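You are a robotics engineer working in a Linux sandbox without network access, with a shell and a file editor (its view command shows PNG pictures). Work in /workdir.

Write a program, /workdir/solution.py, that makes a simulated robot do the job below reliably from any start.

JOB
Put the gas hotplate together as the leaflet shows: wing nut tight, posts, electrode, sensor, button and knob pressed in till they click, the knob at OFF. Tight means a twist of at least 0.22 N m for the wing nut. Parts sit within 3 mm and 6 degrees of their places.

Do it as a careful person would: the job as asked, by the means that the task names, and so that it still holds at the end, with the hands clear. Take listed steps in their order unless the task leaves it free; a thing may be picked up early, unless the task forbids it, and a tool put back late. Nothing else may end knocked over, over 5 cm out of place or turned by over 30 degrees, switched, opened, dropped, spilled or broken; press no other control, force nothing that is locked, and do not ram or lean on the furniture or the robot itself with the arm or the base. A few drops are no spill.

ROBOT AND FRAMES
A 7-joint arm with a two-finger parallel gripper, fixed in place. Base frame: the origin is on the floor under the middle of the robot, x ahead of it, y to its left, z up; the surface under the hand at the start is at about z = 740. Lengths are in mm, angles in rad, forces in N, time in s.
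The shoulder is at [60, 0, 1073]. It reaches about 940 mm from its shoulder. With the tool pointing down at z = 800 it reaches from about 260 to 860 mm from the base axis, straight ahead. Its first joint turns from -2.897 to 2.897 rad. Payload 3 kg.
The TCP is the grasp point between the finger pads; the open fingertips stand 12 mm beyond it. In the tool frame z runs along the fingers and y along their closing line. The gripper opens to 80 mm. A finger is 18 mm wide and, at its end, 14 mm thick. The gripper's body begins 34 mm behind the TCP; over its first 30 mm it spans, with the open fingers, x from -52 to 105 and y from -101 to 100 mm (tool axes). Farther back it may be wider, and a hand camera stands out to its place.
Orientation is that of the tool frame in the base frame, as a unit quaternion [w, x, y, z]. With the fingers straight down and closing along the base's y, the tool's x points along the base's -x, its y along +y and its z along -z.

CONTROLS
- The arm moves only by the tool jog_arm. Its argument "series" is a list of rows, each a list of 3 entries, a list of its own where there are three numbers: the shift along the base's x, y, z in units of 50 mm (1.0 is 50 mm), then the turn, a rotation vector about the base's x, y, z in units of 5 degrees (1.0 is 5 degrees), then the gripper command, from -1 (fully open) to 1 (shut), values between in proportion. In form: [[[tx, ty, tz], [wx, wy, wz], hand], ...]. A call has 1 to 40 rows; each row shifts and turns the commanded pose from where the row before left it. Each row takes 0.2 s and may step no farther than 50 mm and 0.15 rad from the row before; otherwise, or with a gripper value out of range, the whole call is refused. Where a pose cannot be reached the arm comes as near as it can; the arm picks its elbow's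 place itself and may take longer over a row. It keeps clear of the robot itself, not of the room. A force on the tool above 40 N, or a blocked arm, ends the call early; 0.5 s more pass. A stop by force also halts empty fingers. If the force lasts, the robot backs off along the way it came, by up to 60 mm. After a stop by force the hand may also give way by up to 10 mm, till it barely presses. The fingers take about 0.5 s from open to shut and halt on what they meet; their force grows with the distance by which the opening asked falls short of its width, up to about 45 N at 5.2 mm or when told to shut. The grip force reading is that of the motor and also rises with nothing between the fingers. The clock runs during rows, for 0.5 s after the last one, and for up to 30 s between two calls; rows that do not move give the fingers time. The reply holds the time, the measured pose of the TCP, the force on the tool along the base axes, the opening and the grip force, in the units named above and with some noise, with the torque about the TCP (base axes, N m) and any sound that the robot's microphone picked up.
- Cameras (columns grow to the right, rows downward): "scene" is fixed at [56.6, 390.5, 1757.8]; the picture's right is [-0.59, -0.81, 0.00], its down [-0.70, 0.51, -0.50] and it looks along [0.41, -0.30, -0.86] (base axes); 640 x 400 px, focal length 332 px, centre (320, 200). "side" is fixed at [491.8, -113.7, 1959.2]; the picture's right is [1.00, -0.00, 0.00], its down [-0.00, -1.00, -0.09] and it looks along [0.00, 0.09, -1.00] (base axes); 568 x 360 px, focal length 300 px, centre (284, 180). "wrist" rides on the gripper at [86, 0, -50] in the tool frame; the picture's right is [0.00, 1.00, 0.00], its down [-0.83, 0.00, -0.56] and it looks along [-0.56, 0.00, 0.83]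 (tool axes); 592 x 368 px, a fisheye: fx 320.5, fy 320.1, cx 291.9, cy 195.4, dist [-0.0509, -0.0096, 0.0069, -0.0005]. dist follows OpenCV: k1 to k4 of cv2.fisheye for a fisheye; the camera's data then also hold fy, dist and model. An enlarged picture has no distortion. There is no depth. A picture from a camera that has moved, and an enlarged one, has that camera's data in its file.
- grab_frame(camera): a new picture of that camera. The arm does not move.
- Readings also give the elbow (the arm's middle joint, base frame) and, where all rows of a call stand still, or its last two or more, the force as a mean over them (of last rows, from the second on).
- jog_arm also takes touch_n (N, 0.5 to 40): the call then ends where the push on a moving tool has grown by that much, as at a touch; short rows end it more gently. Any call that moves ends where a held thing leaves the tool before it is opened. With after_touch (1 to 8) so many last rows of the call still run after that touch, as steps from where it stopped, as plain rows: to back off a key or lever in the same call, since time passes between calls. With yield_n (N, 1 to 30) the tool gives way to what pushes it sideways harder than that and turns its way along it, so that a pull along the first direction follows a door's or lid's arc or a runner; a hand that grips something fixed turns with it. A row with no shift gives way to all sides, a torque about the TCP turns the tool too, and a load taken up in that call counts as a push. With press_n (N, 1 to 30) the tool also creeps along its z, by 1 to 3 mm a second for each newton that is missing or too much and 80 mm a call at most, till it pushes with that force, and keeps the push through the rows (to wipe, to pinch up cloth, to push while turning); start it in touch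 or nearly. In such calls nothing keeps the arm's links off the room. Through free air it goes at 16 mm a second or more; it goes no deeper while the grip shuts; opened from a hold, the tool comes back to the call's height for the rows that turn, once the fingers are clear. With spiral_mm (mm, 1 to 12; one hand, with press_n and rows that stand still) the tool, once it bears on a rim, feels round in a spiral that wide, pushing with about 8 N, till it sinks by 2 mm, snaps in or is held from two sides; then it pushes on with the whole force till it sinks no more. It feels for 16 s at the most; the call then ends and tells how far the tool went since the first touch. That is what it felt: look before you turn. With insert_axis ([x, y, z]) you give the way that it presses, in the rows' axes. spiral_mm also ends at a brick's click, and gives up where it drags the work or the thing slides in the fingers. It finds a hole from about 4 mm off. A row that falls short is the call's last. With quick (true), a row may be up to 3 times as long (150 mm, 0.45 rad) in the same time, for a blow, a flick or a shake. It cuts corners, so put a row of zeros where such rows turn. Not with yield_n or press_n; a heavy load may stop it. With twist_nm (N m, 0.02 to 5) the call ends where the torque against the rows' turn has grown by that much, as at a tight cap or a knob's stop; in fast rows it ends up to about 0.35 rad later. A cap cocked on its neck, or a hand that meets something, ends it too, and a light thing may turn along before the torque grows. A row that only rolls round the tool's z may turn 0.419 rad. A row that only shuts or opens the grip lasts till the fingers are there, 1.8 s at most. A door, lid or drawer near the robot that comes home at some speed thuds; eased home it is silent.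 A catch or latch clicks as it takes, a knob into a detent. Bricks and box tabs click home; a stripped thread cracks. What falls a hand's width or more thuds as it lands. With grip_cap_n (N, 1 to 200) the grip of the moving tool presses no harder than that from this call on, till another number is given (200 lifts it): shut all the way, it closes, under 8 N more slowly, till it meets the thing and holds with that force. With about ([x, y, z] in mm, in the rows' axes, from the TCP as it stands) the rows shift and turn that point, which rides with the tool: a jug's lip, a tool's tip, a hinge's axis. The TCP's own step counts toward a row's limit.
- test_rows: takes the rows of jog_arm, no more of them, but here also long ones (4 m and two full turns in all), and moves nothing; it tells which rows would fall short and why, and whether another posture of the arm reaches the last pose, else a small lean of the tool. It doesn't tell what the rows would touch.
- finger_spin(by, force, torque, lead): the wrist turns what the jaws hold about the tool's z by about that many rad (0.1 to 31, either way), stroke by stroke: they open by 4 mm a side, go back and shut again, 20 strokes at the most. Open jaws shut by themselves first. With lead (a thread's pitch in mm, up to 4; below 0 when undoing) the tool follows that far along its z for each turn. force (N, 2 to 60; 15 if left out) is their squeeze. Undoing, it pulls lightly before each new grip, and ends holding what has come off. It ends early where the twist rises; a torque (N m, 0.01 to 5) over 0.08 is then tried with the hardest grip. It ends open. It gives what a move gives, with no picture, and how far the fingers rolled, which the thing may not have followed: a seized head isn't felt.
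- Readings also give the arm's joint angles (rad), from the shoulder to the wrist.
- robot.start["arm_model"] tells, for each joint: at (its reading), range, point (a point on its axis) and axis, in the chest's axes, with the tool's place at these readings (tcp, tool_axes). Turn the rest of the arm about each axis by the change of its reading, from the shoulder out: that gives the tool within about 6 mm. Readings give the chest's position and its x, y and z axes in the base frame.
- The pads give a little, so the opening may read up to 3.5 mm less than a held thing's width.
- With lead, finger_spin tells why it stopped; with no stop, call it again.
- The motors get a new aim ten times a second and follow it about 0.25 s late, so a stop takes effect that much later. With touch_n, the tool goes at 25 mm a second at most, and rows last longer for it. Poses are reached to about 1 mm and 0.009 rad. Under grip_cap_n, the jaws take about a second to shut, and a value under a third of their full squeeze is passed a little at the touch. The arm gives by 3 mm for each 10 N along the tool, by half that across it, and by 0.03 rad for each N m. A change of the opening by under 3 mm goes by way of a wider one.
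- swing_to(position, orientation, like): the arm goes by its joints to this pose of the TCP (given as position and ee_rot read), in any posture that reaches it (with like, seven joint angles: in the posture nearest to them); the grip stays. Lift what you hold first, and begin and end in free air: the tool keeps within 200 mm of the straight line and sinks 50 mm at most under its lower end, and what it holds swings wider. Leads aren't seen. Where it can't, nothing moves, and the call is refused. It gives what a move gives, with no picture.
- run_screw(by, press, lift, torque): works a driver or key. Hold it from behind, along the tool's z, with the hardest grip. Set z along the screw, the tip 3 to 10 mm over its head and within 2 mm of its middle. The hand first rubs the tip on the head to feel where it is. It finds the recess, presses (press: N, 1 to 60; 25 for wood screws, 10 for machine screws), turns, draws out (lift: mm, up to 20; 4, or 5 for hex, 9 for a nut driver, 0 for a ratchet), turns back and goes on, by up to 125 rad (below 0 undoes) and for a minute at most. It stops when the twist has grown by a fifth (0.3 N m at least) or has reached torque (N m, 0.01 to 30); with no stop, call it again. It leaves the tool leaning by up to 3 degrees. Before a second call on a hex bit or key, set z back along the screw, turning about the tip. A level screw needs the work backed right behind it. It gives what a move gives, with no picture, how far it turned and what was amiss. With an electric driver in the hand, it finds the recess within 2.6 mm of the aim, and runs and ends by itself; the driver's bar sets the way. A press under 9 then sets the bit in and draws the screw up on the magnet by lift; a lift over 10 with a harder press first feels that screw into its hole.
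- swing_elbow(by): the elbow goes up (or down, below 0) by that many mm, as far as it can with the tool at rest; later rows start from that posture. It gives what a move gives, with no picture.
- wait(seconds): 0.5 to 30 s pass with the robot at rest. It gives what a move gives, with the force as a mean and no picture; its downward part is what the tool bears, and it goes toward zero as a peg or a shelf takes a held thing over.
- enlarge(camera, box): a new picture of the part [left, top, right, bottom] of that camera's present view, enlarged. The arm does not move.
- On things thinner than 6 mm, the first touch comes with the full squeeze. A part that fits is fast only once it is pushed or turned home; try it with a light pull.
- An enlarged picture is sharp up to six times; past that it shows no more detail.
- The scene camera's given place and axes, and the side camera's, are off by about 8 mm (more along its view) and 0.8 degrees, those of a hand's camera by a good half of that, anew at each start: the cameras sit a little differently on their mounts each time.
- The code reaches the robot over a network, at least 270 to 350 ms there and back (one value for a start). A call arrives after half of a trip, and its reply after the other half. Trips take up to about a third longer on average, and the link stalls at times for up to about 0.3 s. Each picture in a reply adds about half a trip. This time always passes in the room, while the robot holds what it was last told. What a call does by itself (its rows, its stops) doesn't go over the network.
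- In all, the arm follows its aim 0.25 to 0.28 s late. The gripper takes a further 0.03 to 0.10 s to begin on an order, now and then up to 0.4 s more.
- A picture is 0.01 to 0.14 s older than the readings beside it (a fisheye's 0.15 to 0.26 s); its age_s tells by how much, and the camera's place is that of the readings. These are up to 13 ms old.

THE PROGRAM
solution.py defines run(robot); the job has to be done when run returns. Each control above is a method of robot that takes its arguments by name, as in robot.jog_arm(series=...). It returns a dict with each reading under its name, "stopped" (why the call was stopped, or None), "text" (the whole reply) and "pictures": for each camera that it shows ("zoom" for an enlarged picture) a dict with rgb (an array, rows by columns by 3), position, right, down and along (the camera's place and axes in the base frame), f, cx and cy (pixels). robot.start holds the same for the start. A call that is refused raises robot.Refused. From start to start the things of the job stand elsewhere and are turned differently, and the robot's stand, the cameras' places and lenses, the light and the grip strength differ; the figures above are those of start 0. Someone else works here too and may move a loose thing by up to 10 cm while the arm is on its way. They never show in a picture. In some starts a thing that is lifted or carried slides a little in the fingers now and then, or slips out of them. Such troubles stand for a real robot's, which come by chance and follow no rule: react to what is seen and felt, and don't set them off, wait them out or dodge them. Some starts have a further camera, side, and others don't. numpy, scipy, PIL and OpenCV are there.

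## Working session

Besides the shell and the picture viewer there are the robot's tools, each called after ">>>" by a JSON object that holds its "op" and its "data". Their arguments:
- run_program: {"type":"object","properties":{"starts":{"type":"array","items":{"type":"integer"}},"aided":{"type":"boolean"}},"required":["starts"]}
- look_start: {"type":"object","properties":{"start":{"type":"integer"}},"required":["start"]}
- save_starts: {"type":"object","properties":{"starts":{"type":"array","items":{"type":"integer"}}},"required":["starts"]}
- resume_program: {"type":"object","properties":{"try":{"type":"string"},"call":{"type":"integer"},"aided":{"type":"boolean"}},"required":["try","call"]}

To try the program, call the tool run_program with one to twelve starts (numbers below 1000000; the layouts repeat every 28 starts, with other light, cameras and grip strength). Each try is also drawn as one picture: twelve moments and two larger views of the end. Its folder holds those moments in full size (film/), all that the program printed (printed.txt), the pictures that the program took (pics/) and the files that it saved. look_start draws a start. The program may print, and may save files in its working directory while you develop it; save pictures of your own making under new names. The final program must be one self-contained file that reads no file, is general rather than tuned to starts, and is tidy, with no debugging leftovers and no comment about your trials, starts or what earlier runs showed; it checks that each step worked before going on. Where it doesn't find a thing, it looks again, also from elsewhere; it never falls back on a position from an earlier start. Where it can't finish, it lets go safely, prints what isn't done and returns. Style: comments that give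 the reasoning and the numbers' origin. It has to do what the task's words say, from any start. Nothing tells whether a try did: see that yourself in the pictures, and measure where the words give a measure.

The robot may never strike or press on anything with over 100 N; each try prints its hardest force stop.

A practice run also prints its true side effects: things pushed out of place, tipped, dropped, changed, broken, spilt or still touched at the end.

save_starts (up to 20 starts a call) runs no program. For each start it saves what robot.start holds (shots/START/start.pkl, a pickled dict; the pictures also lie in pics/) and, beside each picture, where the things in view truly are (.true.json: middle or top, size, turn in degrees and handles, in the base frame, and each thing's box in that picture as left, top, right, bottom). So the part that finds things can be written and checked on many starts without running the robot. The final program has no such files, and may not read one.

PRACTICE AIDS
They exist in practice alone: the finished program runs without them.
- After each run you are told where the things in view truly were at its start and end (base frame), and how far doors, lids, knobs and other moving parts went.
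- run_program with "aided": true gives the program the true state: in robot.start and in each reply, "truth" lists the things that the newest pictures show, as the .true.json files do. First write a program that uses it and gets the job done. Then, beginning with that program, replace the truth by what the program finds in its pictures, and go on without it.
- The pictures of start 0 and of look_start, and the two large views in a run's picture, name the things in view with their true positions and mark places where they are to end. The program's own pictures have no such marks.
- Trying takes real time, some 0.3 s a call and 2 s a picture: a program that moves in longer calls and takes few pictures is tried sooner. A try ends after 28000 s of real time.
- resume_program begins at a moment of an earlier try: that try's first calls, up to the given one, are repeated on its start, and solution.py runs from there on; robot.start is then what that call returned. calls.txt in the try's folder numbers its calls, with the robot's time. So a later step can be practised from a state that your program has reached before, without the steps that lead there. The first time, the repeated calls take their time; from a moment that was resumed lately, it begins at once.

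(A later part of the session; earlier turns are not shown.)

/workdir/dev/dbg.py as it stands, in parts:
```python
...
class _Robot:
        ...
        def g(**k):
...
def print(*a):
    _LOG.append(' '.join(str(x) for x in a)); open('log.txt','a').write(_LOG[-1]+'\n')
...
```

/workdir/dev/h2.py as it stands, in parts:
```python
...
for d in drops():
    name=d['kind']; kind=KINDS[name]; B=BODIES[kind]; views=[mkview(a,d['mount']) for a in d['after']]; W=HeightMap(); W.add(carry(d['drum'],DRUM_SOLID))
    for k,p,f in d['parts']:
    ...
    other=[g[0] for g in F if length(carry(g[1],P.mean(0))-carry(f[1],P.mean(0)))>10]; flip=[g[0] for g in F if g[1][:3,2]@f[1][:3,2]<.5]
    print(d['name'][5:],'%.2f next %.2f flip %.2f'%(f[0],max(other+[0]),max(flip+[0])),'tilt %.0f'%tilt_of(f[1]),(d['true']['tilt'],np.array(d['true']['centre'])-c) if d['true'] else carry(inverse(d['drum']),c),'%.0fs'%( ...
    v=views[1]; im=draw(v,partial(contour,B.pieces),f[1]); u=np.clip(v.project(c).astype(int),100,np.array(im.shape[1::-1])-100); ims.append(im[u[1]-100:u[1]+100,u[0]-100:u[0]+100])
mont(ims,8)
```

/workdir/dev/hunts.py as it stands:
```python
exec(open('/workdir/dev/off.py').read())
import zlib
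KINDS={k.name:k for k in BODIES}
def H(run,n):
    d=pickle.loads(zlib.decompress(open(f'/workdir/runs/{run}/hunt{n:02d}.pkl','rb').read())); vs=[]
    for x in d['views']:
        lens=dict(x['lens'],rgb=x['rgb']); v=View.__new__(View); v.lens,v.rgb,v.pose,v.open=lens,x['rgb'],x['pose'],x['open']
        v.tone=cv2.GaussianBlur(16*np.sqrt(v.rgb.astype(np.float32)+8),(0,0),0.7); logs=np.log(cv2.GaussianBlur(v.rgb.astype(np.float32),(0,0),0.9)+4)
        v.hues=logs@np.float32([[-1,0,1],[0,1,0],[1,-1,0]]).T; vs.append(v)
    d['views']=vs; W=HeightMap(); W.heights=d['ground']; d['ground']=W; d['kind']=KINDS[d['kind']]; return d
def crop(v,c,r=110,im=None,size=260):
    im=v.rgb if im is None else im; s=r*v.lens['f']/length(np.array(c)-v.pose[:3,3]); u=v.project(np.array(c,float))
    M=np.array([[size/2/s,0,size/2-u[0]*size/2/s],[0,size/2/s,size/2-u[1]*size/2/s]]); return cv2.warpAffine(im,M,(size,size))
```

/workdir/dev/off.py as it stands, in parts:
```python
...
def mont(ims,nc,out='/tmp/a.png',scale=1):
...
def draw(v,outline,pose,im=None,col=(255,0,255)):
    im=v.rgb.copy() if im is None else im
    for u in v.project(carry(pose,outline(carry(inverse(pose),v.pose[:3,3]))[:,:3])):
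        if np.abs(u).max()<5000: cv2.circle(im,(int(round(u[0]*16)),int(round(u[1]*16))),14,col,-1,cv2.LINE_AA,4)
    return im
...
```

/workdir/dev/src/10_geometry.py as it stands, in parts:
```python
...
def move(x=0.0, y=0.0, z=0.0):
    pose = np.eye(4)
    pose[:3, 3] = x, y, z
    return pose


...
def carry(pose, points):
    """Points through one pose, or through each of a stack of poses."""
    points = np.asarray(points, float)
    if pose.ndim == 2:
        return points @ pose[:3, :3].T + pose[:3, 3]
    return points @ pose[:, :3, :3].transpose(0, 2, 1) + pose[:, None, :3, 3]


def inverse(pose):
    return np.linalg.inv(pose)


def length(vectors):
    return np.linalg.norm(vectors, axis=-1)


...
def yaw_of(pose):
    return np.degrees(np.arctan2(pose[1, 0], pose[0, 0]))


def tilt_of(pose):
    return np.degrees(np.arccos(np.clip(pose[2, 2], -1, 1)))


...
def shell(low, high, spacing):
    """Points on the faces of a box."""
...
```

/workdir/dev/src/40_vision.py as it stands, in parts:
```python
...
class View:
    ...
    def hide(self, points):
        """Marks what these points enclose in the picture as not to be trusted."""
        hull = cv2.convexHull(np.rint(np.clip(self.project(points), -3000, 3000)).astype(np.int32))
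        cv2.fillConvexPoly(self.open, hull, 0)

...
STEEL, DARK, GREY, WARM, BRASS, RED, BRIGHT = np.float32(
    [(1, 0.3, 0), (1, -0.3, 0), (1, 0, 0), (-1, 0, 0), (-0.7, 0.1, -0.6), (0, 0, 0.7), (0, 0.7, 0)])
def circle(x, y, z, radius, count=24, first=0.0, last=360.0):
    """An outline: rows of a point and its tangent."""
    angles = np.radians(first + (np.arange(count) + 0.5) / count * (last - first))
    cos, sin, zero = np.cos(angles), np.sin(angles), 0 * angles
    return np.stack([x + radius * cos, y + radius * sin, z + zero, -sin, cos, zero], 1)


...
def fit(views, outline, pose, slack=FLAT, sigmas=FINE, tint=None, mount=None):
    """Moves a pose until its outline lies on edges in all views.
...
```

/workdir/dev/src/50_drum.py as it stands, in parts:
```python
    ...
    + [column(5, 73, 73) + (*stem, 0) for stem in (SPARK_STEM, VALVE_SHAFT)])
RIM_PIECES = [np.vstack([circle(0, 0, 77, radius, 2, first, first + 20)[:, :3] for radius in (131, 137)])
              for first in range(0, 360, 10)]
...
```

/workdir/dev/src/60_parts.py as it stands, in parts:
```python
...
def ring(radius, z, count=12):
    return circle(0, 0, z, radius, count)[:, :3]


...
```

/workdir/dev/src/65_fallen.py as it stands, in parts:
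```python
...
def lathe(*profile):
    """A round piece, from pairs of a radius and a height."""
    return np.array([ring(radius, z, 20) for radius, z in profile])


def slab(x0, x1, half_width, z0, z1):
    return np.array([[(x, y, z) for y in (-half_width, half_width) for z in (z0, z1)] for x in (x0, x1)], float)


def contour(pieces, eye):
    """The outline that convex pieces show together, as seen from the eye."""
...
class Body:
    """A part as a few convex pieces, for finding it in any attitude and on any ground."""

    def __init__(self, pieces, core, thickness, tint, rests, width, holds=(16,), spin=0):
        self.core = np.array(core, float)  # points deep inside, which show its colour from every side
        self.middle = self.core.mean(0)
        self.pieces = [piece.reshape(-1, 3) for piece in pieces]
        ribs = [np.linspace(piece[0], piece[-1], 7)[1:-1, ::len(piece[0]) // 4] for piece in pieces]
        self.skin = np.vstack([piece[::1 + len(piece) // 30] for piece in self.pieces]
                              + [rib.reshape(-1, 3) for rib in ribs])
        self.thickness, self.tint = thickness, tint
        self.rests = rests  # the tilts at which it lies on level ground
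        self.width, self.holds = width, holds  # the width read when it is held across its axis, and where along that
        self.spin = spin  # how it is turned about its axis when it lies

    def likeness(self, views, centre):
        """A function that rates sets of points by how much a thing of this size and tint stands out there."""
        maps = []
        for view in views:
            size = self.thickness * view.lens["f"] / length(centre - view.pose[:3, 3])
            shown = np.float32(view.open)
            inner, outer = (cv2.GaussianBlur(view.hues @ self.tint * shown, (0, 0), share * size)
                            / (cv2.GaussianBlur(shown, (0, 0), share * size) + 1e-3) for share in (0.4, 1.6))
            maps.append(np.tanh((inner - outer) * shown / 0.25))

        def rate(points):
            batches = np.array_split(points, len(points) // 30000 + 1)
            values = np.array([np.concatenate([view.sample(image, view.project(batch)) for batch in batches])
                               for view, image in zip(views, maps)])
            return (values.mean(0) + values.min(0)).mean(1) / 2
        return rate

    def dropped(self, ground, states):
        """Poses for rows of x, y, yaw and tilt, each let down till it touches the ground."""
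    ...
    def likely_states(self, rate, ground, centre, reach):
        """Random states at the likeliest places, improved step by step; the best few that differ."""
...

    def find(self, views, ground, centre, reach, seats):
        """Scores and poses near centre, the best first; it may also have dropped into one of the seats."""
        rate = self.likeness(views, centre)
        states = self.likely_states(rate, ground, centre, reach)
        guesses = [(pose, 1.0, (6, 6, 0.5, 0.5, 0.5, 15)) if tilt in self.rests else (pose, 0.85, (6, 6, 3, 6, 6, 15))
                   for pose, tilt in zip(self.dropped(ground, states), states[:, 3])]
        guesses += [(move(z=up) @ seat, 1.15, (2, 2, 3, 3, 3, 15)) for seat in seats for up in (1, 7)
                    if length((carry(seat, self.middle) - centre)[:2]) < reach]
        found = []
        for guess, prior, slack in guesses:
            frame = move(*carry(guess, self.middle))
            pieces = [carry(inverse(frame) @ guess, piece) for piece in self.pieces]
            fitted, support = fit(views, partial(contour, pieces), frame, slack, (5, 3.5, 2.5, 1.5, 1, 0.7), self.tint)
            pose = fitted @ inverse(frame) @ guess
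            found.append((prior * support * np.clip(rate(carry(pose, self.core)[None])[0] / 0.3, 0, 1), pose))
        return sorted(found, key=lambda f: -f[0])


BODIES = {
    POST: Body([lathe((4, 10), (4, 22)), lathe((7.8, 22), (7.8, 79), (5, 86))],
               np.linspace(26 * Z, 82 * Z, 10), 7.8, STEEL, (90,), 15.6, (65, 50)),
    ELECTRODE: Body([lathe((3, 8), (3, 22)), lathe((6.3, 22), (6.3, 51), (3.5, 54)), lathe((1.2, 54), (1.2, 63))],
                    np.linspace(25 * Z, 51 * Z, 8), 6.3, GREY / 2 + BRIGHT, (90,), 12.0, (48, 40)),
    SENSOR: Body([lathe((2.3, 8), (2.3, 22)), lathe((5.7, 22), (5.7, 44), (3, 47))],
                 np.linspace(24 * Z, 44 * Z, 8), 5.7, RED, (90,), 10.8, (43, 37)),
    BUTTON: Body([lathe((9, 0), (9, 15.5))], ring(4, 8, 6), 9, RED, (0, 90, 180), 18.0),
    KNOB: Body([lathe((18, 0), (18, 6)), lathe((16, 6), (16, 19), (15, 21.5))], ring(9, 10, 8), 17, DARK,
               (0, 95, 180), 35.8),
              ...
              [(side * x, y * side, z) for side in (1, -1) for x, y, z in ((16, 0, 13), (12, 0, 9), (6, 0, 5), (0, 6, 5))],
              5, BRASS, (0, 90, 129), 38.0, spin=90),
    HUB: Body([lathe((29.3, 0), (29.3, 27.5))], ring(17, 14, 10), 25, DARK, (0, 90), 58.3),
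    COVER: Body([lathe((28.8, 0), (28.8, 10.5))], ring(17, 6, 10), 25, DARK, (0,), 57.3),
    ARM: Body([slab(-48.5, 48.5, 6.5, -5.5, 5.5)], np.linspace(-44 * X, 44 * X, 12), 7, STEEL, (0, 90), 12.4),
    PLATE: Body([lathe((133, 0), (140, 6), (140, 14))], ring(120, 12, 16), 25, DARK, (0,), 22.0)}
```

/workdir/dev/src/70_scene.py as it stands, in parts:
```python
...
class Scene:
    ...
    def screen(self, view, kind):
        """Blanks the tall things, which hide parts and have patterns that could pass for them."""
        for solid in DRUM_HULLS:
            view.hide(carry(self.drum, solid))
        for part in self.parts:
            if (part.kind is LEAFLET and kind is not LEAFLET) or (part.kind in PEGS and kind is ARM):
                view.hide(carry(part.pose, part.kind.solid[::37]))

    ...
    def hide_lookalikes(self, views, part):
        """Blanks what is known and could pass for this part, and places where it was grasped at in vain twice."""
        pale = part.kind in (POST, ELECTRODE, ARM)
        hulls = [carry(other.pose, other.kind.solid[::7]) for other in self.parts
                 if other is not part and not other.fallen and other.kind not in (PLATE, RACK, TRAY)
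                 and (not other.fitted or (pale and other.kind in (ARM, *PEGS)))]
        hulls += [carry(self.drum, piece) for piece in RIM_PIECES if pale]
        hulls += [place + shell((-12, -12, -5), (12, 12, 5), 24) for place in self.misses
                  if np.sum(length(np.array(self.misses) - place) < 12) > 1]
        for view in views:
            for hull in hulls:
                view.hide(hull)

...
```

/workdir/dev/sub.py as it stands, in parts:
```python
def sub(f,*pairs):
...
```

View /tmp/a.png

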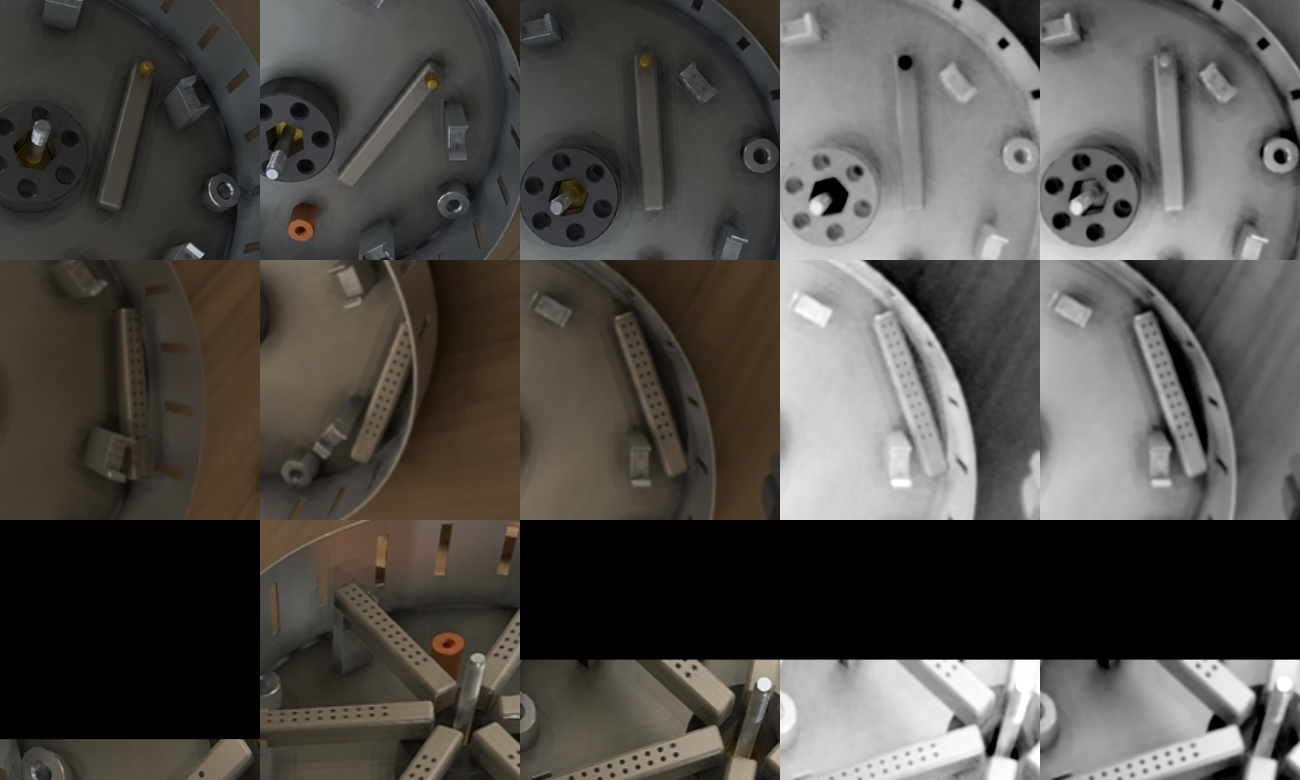

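```bash
cd /workdir; grep -n "press_n" dev/*.py | cut -c1-260 | head -5; f(){ sed -E 's/np.float64|np.int64|array|burner |true-est//g; s/ +/ /g; s/ [0-9]+s\]/]/; s/([0-9]\.[0-9])[0-9]+/\1/g; s/\[ /[/g' | cut -c1-${1:-130}; }; grep -A8 "DROP cover" runs/034_start6/log.txt | f; grep -A7 -m1 "DROP wing" runs/034_start11/log.txt | f;  grep -A7 -m1 "DROP button" runs/034_start6/log.txt | f; grep -A48 -m1 "DROP post" runs/034_start6/log.txt | f; grep -A6 -m1 "DROP plate" runs/034_start6/log.txt | f; grep -m3 "finger_spin \[" runs/034_start6/log.txt | f 300
```

```text
dev/base1.py:27:        if r['stopped'] or 'press_n' in kw or 'yield_n' in kw: s.cp,s.cR=s.p,(R if np.linalg.norm(w)<1e-3 else s.R)
dev/e2.py:3:    a.go(a.cp,press_n=4,hold=3); a.show('press')
 [478] DROP cover hand [17. 188. 135.] from [-176. 544. 15.]
 [480] now [(([-23., 160., 5.]), 180)]
 [490] find 1 cover 120 3 0.5 [-23. 160. 5.] [-0.2 -0.2 0.2] yaw 57.0/144 tilt 180/0
 [498] find 2 cover 20 3 0.4 [-23. 161. 3.] [0.3 -1.5 2.2] yaw 57.0/75 tilt 180/1
 [500] located cover [-23. 160. 10.] [0.2 -0.3 -0.5] yaw 57.0/-2 tilt 180/0
cover: the hand has no room to take the cover
 [504] located cover [-23. 160. 10.] [0.3 -0.6 -0.5] yaw 57.0/-2 tilt 180/0
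cover: the hand has no room to take the cover
 [508] located cover [-23. 160. 10.] [0.5 0.1 -0.5] yaw 57.0/-2 tilt 180/0
 [1970] DROP wing nut hand [-100. 241. 99.] from [-234. 355. 15.]
 [1972] now [(([-105., 281., 10.]), 0)]
 [1982] find 108 wing nut 120 3 0.7 [-103. 280. 9.] [-0.6 1.5 -1.4] yaw -95.0/-95 tilt 0/1
 [1990] find 109 wing nut 20 3 0.6 [-104. 280. 9.] [-0.6 1.1 -0.6] yaw -95.0/85 tilt 0/1
 [1992] located wing nut [-104. 280. 9.] [-0.3 0.9 -0.5] yaw -95.0/85 tilt 0/0
wing nut: the hand has no room to take the wing nut
 [1996] located wing nut [-104. 280. 9.] [-0.5 1.2 -0.5] yaw -95.0/85 tilt 0/0
wing nut: the hand has no room to take the wing nut
 [2768] DROP button hand [-149. 7. 149.] from [-128. 157. 19.]
 [2770] now []
 [2780] find 154 button 120 3 0.8 [-141. 32. 66.] no truth
 [2788] find 155 button 20 3 0.7 [-141. 32. 66.] no truth
 [2788] located button [-141. 32. 68.] no truth
button: the hand has no room to take the button
 [2798] find 156 button 120 3 0.8 [-141. 32. 67.] no truth
 [2806] find 157 button 20 3 0.7 [-142. 32. 66.] no truth
 [899] DROP post hand [101. -143. 197.] from [27. -323. 76.]
 [901] now [(([108., -142., 15.]), 102)]
 [911] find 29 post 120 3 0.6 [108. -135. 13.] [0.7 -1.5 0.3] yaw 0.0/-136 tilt 102/104
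 [919] find 30 post 20 3 0.4 [107. -148. 14.] [0.8 0.1 0.9] yaw 0.0/-64 tilt 102/90
 [927] find 31 post 20 3 0.4 [107. -147. 15.] [0.7 -0.6 0.1] yaw 0.0/-117 tilt 102/89
 [927] located post [107. -178. 15.] [0.7 -0.6 0.1] yaw 0.0/-117 tilt 102/89
 [927] set upright post tilt 89
 [927] grasp post cost 1.3 tilt 29 open 34 ('askew', (([16.3, 1. , 29.9, -0. , 0.2, 2.7, 34.4, -1. ]), (1.0), (0.0), (121)))
 [933] held w 15.3
 [938] in hand [-0.1 -0.1 -0.7] yaw 34.0/5 tilt 101/90 w 15.3
 [939] lower 1.5 N gap -0.4 [0.1 -0.3 0.3] w 15.3
 [943] located post [71. -320. 85.] [0.8 -0.7 -0. ] yaw -91.0/-5 tilt 0/0
 [943] grasp post cost 1.9 tilt 10 open 25 
 [948] held w 15.6
 [954] in hand [0.8 -0.2 0.1] yaw -1.0/85 tilt 1/0 w 15.6
 [955] heard: snap
 [955] lower 5.0 N gap 0.1 [0.9 -1.2 -2.3] w 15.5
 [959] drum [598.2 -4.8 740. ] -5.1
post: done
 [961] located post [116. -317. 85.] [0.6 -1. -0. ] yaw -91.0/-5 tilt 0/0
 [961] grasp post cost 2.0 tilt 10 open 42 
 [966] held w 15.8
 [972] in hand [0.1 -0.8 -0.1] yaw -76.0/10 tilt 1/0 w 15.8
 [973] heard: snap
 [973] lower 5.0 N gap 0.5 [2. -0.7 -2.2] w 15.8
 [977] drum [598.2 -4.8 740. ] -5.1
post: done
 [985] find 32 post 120 3 0.8 [-6. 432. 21.] [1.3 -1.4 -0.2] yaw 26.0/41 tilt 90/90
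 [993] find 33 post 20 3 0.5 [-6. 432. 19.] [1. -1.4 2.1] yaw 26.0/121 tilt 90/89
 [993] located post [-22. 458. 19.] [1. -1.4 2.1] yaw 26.0/121 tilt 90/89
 [993] set upright post tilt 89
 [993] grasp post cost 0.4 tilt 1 open 65 ('askew', (([12.9, -0.6, -0.1, 0.1, -0. , 4.9, 64.9, -0.7]), (0.1), (2.3e-06), (128)))
 [999] held w 15.2
 [1003] in hand [1. -1.1 2. ] yaw 27.0/-115 tilt 91/90 w 15.2
 [1004] lower 1.5 N gap -8.4 [0.4 -0.8 -0.1] w 15.2
 [1014] find 34 post 120 3 0.7 [1. 421. 20.] [1.3 -1. 1.3] yaw 26.0/123 tilt 90/90
 [1022] find 35 post 20 3 0.5 [2. 421. 20.] [0.6 -1.2 1.3] yaw 26.0/111 tilt 90/89
 [1030] find 36 post 20 3 0.6 [2. 422. 19.] [0.5 -1.4 1.6] yaw 26.0/-177 tilt 90/90
 [1030] located post [-14. 448. 20.] [0.5 -1.4 1.6] yaw 26.0/-177 tilt 90/90
 [1030] set upright post tilt 90
 [1030] grasp post cost 0.2 tilt 0 open 51 ('askew', (([-7. , -0.1, 0.1, 0. , -0. , 5.6, 51. , -0.6]), (0.0), (3.3e-07), (128)))
 [1036] held w 15.0
 [1040] in hand [0.5 -1.5 2.1] yaw 26.0/-28 tilt 90/90 w 15.0
 [1041] lower 1.5 N gap -8.0 [0. 0.4 -1.2] w 15.0
 [1051] find 37 post 120 3 0.7 [1. 421. 20.] [0.2 -1.2 1.1] yaw 26.0/98 tilt 90/90
 [1059] find 38 post 20 3 0.5 [1. 421. 19.] [0.3 -1.2 1.6] yaw 26.0/122 tilt 90/90
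 [1059] located post [-15. 448. 20.] [0.3 -1.2 1.6] yaw 26.0/122 tilt 90/90
 [1059] set upright post tilt 90
 [1059] grasp post cost 0.2 tilt 0 open 40 ('askew', (([20.3, 0.3, -0.1, -0. , -0. , 3.8, 40.1, -0.2]), (0.0), (8.0e-07), (128)))
 [3037] DROP plate hand [1. -67. 215.] from [4. 242. 17.]
 [3039] now [(([-18., 100., 86.]), 7)]
 [3049] find 177 plate 120 3 0.0 [59. 185. 110.] [-84.9 -78.1 -24.4] yaw -92.0/-0 tilt 7/117
 [3057] find 178 plate 120 3 0.0 [34. 188. 121.] [-59.9 -83.5 -35.4] yaw -92.0/7 tilt 7/120
 [3065] find 179 plate 120 3 0.0 [98. 12. 110.] [-107.7 98. -23.6] yaw -92.0/-42 tilt 7/119
 [3073] find 180 plate 120 3 0.0 [85. 96. 155.] [-102.4 13.3 -69.3] yaw -92.0/-3 tilt 7/77
 [3081] find 181 plate 120 3 0.0 [-52. 194. 135.] [25.5 -96.7 -49.1] yaw -92.0/120 tilt 7/86
 [557] finger_spin ['position: [594.5, -0.5, 832.7]', 'wrist_force: [-0.2, 0.6, -0.3]', 'mean force: [-0.1, 0.1, 0.1]', 'wrist_torque: [0.0, -0.0, 0.0]', 'width: 47.4', 'gripper_force: 0.1', 'fingers rolled: 15.7', 'strokes: 6']
 [558] finger_spin ['position: [594.8, -0.9, 828.6]', 'wrist_force: [-0.2, -0.3, 0.1]', 'mean force: [0.1, -0.1, -0.0]', 'wrist_torque: [0.0, 0.0, -0.0]', 'width: 48.1', 'gripper_force: 0.0', 'fingers rolled: 15.7', 'strokes: 6']
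 [559] finger_spin ['position: [594.1, -1.2, 827.0]', 'wrist_force: [-0.6, 0.1, 0.0]', 'mean force: [0.2, 0.1, -0.2]', 'wrist_torque: [-0.0, 0.0, 0.0]', 'width: 47.6', 'gripper_force: 0.1', 'fingers rolled: 6.8', 'strokes: 6', 'stopped: the twist at the wrist rose to the torque asked for']
```

```bash
cd /workdir; grep -h "finger_spin" runs/033_start13/log.txt runs/033_start2/log.txt | sed -E "s/'(wrist_force|mean force|wrist_torque|gripper_force|position)[^']*', //g" | cut -c1-330; echo; grep -h "finger_spin \[" runs/034_start9/log.txt | sed -n 3,5p |  sed -E "s/'(wrist_force|mean force|wrist_torque|gripper_force)[^']*', //g" | cut -c1-330; sed -n '/^burner arm 1: done/,/GAVE UP/p' runs/034_start4/log.txt | sed -E 's/np.float64|np.int64|array|burner |true-est//g; s/ +/ /g; s/ [0-9]+s\]/]/; s/([0-9]\.[0-9])[0-9]+/\1/g; s/\[ /[/g' | grep "find\|loc" | head -8 | cut -c1-120; grep -h "doubt" runs/034*/log.txt | sed -E 's/ +/ /g; s/ [0-9]+s\]/]/; s/true-est//' | cut -c1-70 | head -30
```

```text
   [1279 3036s] finger_spin ['position: [730.8, -1.6, 828.4]', 'width: 48.0', 'fingers rolled: 11.537', 'strokes: 7', 'stopped: the twist at the wrist rose to the torque asked for']
 [81] located arm [-189. -337. 8.] roll 270 flat True [-0.6 -0.3 0. ] yaw 32.0/32 tilt 90/90
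 [108] find 1 arm 120 3 0.1 [101. 77. 71.] [-25.9 10.4 -46.5] yaw 139.0/130 tilt 6/166
 [116] find 2 arm 20 3 0.1 [116. 52. 71.] [-37.4 29.8 -41.8] yaw 139.0/-9 tilt 6/90
 [124] find 3 arm 120 3 0.2 [-158. 56. 64.] [158.5 -119.2 -5.8] yaw -90.0/0 tilt 0/0
 [132] find 4 arm 20 3 0.3 [-163. 54. 56.] [164.3 -118.8 -8.4] yaw -90.0/0 tilt 0/160
 [132] located arm [-163. 54. 56.] roll 180 flat False [164.3 -117. -8.8] yaw -90.0/0 tilt 0/180
 [154] find 5 arm 120 3 0.3 [-206. -14. 50.] [205.5 -49.2 -2.5] yaw -90.0/-89 tilt 0/164
 [162] find 6 arm 20 3 0.3 [-205. -11. 63.] [205.4 -51.9 -4.8] yaw -90.0/-89 tilt 0/2
 [118] doubt  [ 0.4 -0.5 4.4] yaw -15.0/-15 tilt 14/6
 [186] doubt  [ 0.4 0.6 -1. ] yaw 83.0/83 tilt 90/90
 [488] doubt  [-62.1 58.9 -0. ] yaw -138.0/-130 tilt 90/90
 [2040] doubt  [0.1 0.6 0.5] yaw -141.0/-45 tilt 0/0
 [641] doubt  [ 165.4 -145.6 18.4] yaw -96.0/-2 tilt 0/169
 [751] doubt  [ 167.3 -140.7 19.2] yaw -96.0/-6 tilt 0/179
 [880] doubt  [-0.7 0.7 -0. ] yaw -88.0/-89 tilt 90/90
 [991] doubt  [0.2 0.9 1. ] yaw 7.0/7 tilt 6/6
 [1497] doubt  [118.4 -40.3 21. ] yaw 136.0/-14 tilt 0/178
 [1531] doubt  [119.4 -40.4 21.6] yaw 136.0/-14 tilt 0/179
 [1993] doubt  [-0.7 0.7 0.5] yaw -91.0/-6 tilt 0/0
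 [215] doubt  [ 1.5 -0.8 0. ] yaw 68.0/68 tilt 90/90
 [42] doubt  [78.5 48.4 -0. ] yaw -90.0/26 tilt 0/0
 [95] doubt  [ 1. -0.6 -1. ] yaw 70.0/70 tilt 90/90
 [896] doubt  [ 0.2 0.2 -0.8] yaw 12.0/11 tilt 90/90
 [970] doubt  [-0.1 -0.6 0.2] yaw 167.0/166 tilt 4/2
 [1507] doubt  [ 0.6 -0.5 0.5] yaw -90.0/1 tilt 0/0
 [6942] doubt  [ 58.1 200.7 -18. ] yaw 118.0/1 tilt 90/0
```

```bash
cd /workdir; grep -h "finger_spin \[" runs/03[12]*/log.txt | grep stopped | sed -E "s/'(wrist_force|mean force|wrist_torque|gripper_force)[^']*', //g; s/ +/ /g" | cut -c1-300 | head -8; grep -n "too hard" -r runs/01*/printed.txt | head -2 | cut -c1-400
```

```text
runs/013_start0/printed.txt:32:spin [ 622.  -110.5  828. ] F [0.1, 0.3, 0.1] M [0.02, 0.01, 0.0] w 47.6 0.1 ['mean force: [-0.02, 0.16, 0.31]', 'stops so far: 2, the hardest at 40 N', 'fingers rolled: 13.334', 'strokes: 6', 'stopped: it turns too hard, or the strokes slip, at about 0.31 N m']
runs/013_start0/printed.txt:44:stopped: it turns too hard, or the strokes slip, at about 0.31 N m
```

```bash
cd /workdir; grep -h "finger_spin\|travel\|wing nut:" runs/03[12]*/log.txt | sed -E "s/'(wrist_force|mean force|wrist_torque|gripper_force)[^']*', //g; s/ +/ /g" | cut -c1-260 | head -14; sed -n 26,50p runs/013_start0/printed.txt | cut -c1-260
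```

```text
 [304 723s] finger_spin ['position: [614.9, -39.5, 839.0]', 'width: 47.9', 'fingers rolled: 14.312', 'strokes: 6']
chest position: [-0.0, 0.0, 1072.9]
chest axes: [[1.0, 0.0, 0.0], [0.0, 1.0, 0.0], [0.0, 0.0, 1.0]]
stops so far: 2, the hardest at 40 N
fingers rolled: 15.708
strokes: 5
[('gas hotplate drum', [583.0, -110.0, 784.0], -91.0, 0), ('burner cover', [622.0, -110.0, 806.0], -170.0, 10), ('wing nut', [622.0, -110.0, 825.0], -116.0, 0)]
spin [ 622.  -110.5  828. ] F [0.1, 0.3, 0.1] M [0.02, 0.01, 0.0] w 47.6 0.1 ['mean force: [-0.02, 0.16, 0.31]', 'stops so far: 2, the hardest at 40 N', 'fingers rolled: 13.334', 'strokes: 6', 'stopped: it turns too hard, or the strokes slip, at about 0.31 N m
31]
wrist_torque: [0.02, 0.01, 0.0]
width: 47.6
gripper_force: 0.1
joint angles: [-0.019, 0.464, -0.168, 2.136, 0.136, 0.545, 0.284]
elbow: [275.6, -18.7, 1320.2]
chest position: [-0.0, 0.0, 1072.9]
chest axes: [[1.0, 0.0, 0.0], [0.0, 1.0, 0.0], [0.0, 0.0, 1.0]]
stops so far: 2, the hardest at 40 N
fingers rolled: 13.334
strokes: 6
stopped: it turns too hard, or the strokes slip, at about 0.31 N m
[('gas hotplate drum', [583.0, -110.0, 784.0], -91.0, 0), ('burner cover', [622.0, -110.0, 806.0], -58.0, 11), ('wing nut', [622.0, -110.0, 822.0], -180.0, 0)]
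```

```bash
cd /workdir; cat > /tmp/p3.py <<'EOF'
exec(open('/workdir/dev/sub.py').read())
sub('65_fallen.py',
('def __init__(self, pieces, core, thickness, tint, rests,','def __init__(self, pieces, core, thickness, tints, rests,'),
('        self.thickness, self.tint = thickness, tint\n','''        self.thickness, self.tints = thickness, tints  # steel is cooler than the table, but brighter than the drum
'''),
('def likeness(self, views, centre):','def likeness(self, views, centre, tint):'),
('view.hues @ self.tint * shown','view.hues @ tint * shown'),
(('    def find(self','BODIES = '),'''    def settle(self, views, guess, slack, tint):
        """Fits the outline from a guess. Any long edge matches one flank, so the worse flank counts most."""
        frame = move(*carry(guess, self.middle))
        pieces = [carry(inverse(frame) @ guess, piece) for piece in self.pieces]
        sigmas = np.geomspace(5 + self.thickness / 8, 0.7, 6 + int(self.thickness / 25))
        fitted, support = fit(views, partial(contour, pieces), frame, slack, sigmas, tint)
        along = guess[:3, :3] @ (self.core[-1] - self.core[0])

        def flank(side, eye):
            rows = contour(pieces, eye)
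            return rows[side * rows[:, 3:] @ along > 0]

        worse = min(fit(views, partial(flank, side), fitted, [0.01] * 6, [1], tint)[1] for side in (1, -1))
        return fitted @ inverse(frame) @ guess, (support + 2 * worse) / 3

    def find(self, views, ground, centre, reach, seats):
        """Scores and poses near centre, the best first; it may also have dropped into one of the seats."""
        found = []
        for tint in self.tints:
            rate = self.likeness(views, centre, tint)
            states = self.likely_states(rate, ground, centre, reach)
            guesses = [(pose, 1.0, (6, 6, 0.5, 0.5, 0.5, 15)) if tilt in self.rests else (pose, 0.85, (6, 6, 3, 6, 6, 15))
                       for pose, tilt in zip(self.dropped(ground, states), states[:, 3])]
            guesses += [(move(z=up) @ seat, 1.15, (2, 2, 3, 3, 3, 15)) for seat in seats for up in (1, 7)
                        if length((carry(seat, self.middle) - centre)[:2]) < reach]
            for guess, prior, slack in guesses:
                pose, support = self.settle(views, guess, slack, tint)
                found.append((prior * support * np.clip(rate(carry(pose, self.core)[None])[0] / 0.3, 0, 1), pose))
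        return sorted(found, key=lambda f: -f[0])


'''),
('7.8, STEEL,','7.8, (STEEL, 2 * BRIGHT),'),('GREY / 2 + BRIGHT,','[GREY / 2 + BRIGHT],'),('5.7, RED,','5.7, [RED],'),(', 9, RED,',', 9, [RED],'),('17, DARK,','17, [DARK],'),
('5, BRASS,','5, [BRASS],'),('25, DARK, (0, 90)','25, [DARK], (0, 90)'),('25, DARK, (0,), 57.3','25, [DARK], (0,), 57.3'),('7, STEEL, (0, 90)','7, (STEEL, 2 * BRIGHT), (0, 90)'),
('Body([lathe((133, 0), (140, 6), (140, 14))], ring(120, 12, 16), 25, DARK, (0,), 22.0)','''Body([lathe((133, 0), (140, 6), (140, 14)), slab(140, 207, 12, 6, 24), slab(-207, -140, 12, 6, 24)],
                ring(105, 14, 16), 100, [DARK], (0,), 22.0)'''))
sub('50_drum.py',(('RIM_PIECES = ','DRUM_HULLS'),'''# The rim and the panel's edges, which shine like steel bars.
DRUM_EDGES = [np.vstack([circle(0, 0, 77, radius, 2, first, first + 20)[:, :3] for radius in (131, 137)])
              for first in range(0, 360, 10)] + [shell((-214, -64, 59), (-138, 64, 61), 200)]
'''))
sub('70_scene.py',('RIM_PIECES','DRUM_EDGES'))
EOF
python3 /tmp/p3.py
cat > /tmp/v.py <<'EOF'
exec(open('/workdir/dev/hunts.py').read())
ims=[]
for run,ns in (('034_start9',(1,5)),('034_start4',(1,2,3,4)),('034_start11',(1,2,3,4,5,6,7,8)),('034_start6',(29,30,31,32,33))):
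  for n in ns:
    d=H(run,n); B=BODIES[d['kind']]; t=time.time()
    for v in d['views']: v.hide(carry(d['drum'],DRUM_EDGES[-1]))
    F=B.find(d['views'],d['ground'],d['centre'],d['reach'],d['seats']); s,p=F[0]; c=carry(p,B.middle)
    T=min(d['truth'],key=lambda t:length(t['centre']-c)); ot=[g[0] for g in F if length(carry(g[1],B.middle)-c)>25]
    print(run[4:],n,d['reach'],'%.2f next %.2f'%(s,max(ot+[0])),carry(inverse(d['drum']),c).round(),np.array(T['centre'])-c,T['yaw'],T['tilt'],'%.0f %.0f %.0fs'%(yaw_of(p),tilt_of(p),time.time()-t))
    v=d['views'][-1]; ims.append(crop(v,c,70,draw(v,partial(contour,B.pieces),p),200))
mont(ims,7)
EOF
python3 /tmp/v.py; sed -i 's/for a in range(0,360,10): v.hide.*/for a in DRUM_EDGES: v.hide(carry(d["drum"],a))/' dev/h2.py; sed -i "s/^    name=d\['kind'\];/    if d['kind']!='post': continue\n&/; s/mont(ims,8)/mont(ims,8,'\/tmp\/b.png')/" dev/h2.py; python3 dev/h2.py
```

```text
start9 1 120 0.63 next 0.34 [54. 28. 28.] [-0.2  0.5  6.7] -96.0 180 -96 12 3s
start9 5 20 0.16 next 0.06 [82. 91. 72.] [-27.1 -62.7 -37.3] -96.0 180 48 89 3s
start4 1 120 0.68 next 0.53 [75. 86. 33.] [ 0.7  0.1 -3.2] 139.0 6 -41 2 3s
start4 2 20 0.64 next 0.31 [75. 86. 32.] [ 0.3  0.5 -2.1] 139.0 6 -41 4 3s
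start4 3 120 0.76 next 0.58 [76. 86. 33.] [ 0.3  0.3 -3.6] 139.0 6 -41 4 3s
start4 4 20 0.09 next 0.07 [-129.   47.   72.] [ 129.4 -109.9  -19.5] -90.0 0 52 138 4s
start11 1 120 0.82 next 0.22 [-56.  97.  42.] [-0.1 -0.  -3. ] 171.0 0 171 1 4s
start11 2 20 0.12 next 0.07 [-150.   12.  108.] [ 36.2 -97.9 -55.8] 165.0 0 -38 107 3s
start11 3 120 0.77 next 0.49 [-56.  97.  42.] [-0.3  0.  -3. ] 171.0 0 -9 1 3s
start11 4 120 0.49 next 0.33 [   9. -205.   11.] [ 93.5 107.3  42. ] -135.0 0 -48 161 3s
start11 5 20 0.36 next 0.32 [  55. -206.   27.] [ 62.1 140.7  25.2] -135.0 0 132 1 3s
start11 6 20 0.05 next 0.04 [-157.  -38.  109.] [ 77.1 -66.9 -56.3] 165.0 0 -5 128 3s
start11 7 20 0.11 next 0.06 [-156.  -20.  110.] [ 63.2 -78.6 -57. ] 165.0 0 -57 116 3s
start11 8 120 0.43 next 0.42 [  63. -265.   12.] [  63.2 -110.7   -4.5] -116.0 90 132 1 3s
start6 29 120 0.73 next 0.39 [ 107. -136.   16.] [ 0.2 -6.4 -0.6] 0.0 102 -102 92 4s
start6 30 20 0.51 next 0.00 [ 107. -148.   16.] [ 1.7  5.4 -0.6] 0.0 102 -49 90 3s
start6 31 20 0.66 next 0.00 [ 107. -136.   15.] [ 0.  -6.4 -0.3] 0.0 102 -31 103 3s
start6 32 120 0.92 next 0.00 [ -6. 432.  21.] [ 3.9 -6.9 -0.1] 26.0 90 -42 90 3s
start6 33 20 0.72 next 0.00 [ -6. 432.  19.] [ 3.6 -6.7  1.8] 26.0 90 118 89 3s
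13:3 post 0.58 next 0.37 flip 0.37 tilt 1 (0, array([-0.3, -0.4,  1.4])) 4s
13:4 post 0.72 next 0.41 flip 0.41 tilt 5 (0, array([-0.6, -1.6,  2.5])) 5s
13:5 post 0.20 next 0.19 flip 0.19 tilt 4 (90, array([ -1.5, -53.6, -31.1])) 4s
2:3 post 0.25 next 0.25 flip 0.25 tilt 41 (90, array([ 43.6,  15.2, -13.1])) 4s
2:4 post 0.36 next 0.34 flip 0.35 tilt 90 (0, array([ 38.3, 137.8,  45.4])) 5s
2:5 post 0.42 next 0.41 flip 0.41 tilt 45 (61, array([-2.9,  2.1,  0.2])) 5s
7:3 post 0.79 next 0.78 flip 0.78 tilt 89 (90, array([ 0.1, -0.3,  0.6])) 5s
7:4 post 0.46 next 0.45 flip 0.45 tilt 97 (99, array([ 39.6, -13.6, -24.6])) 5s
7:5 post 0.38 next 0.37 flip 0.37 tilt 90 (90, array([-159.4,   73.5,  -64.6])) 4s
```

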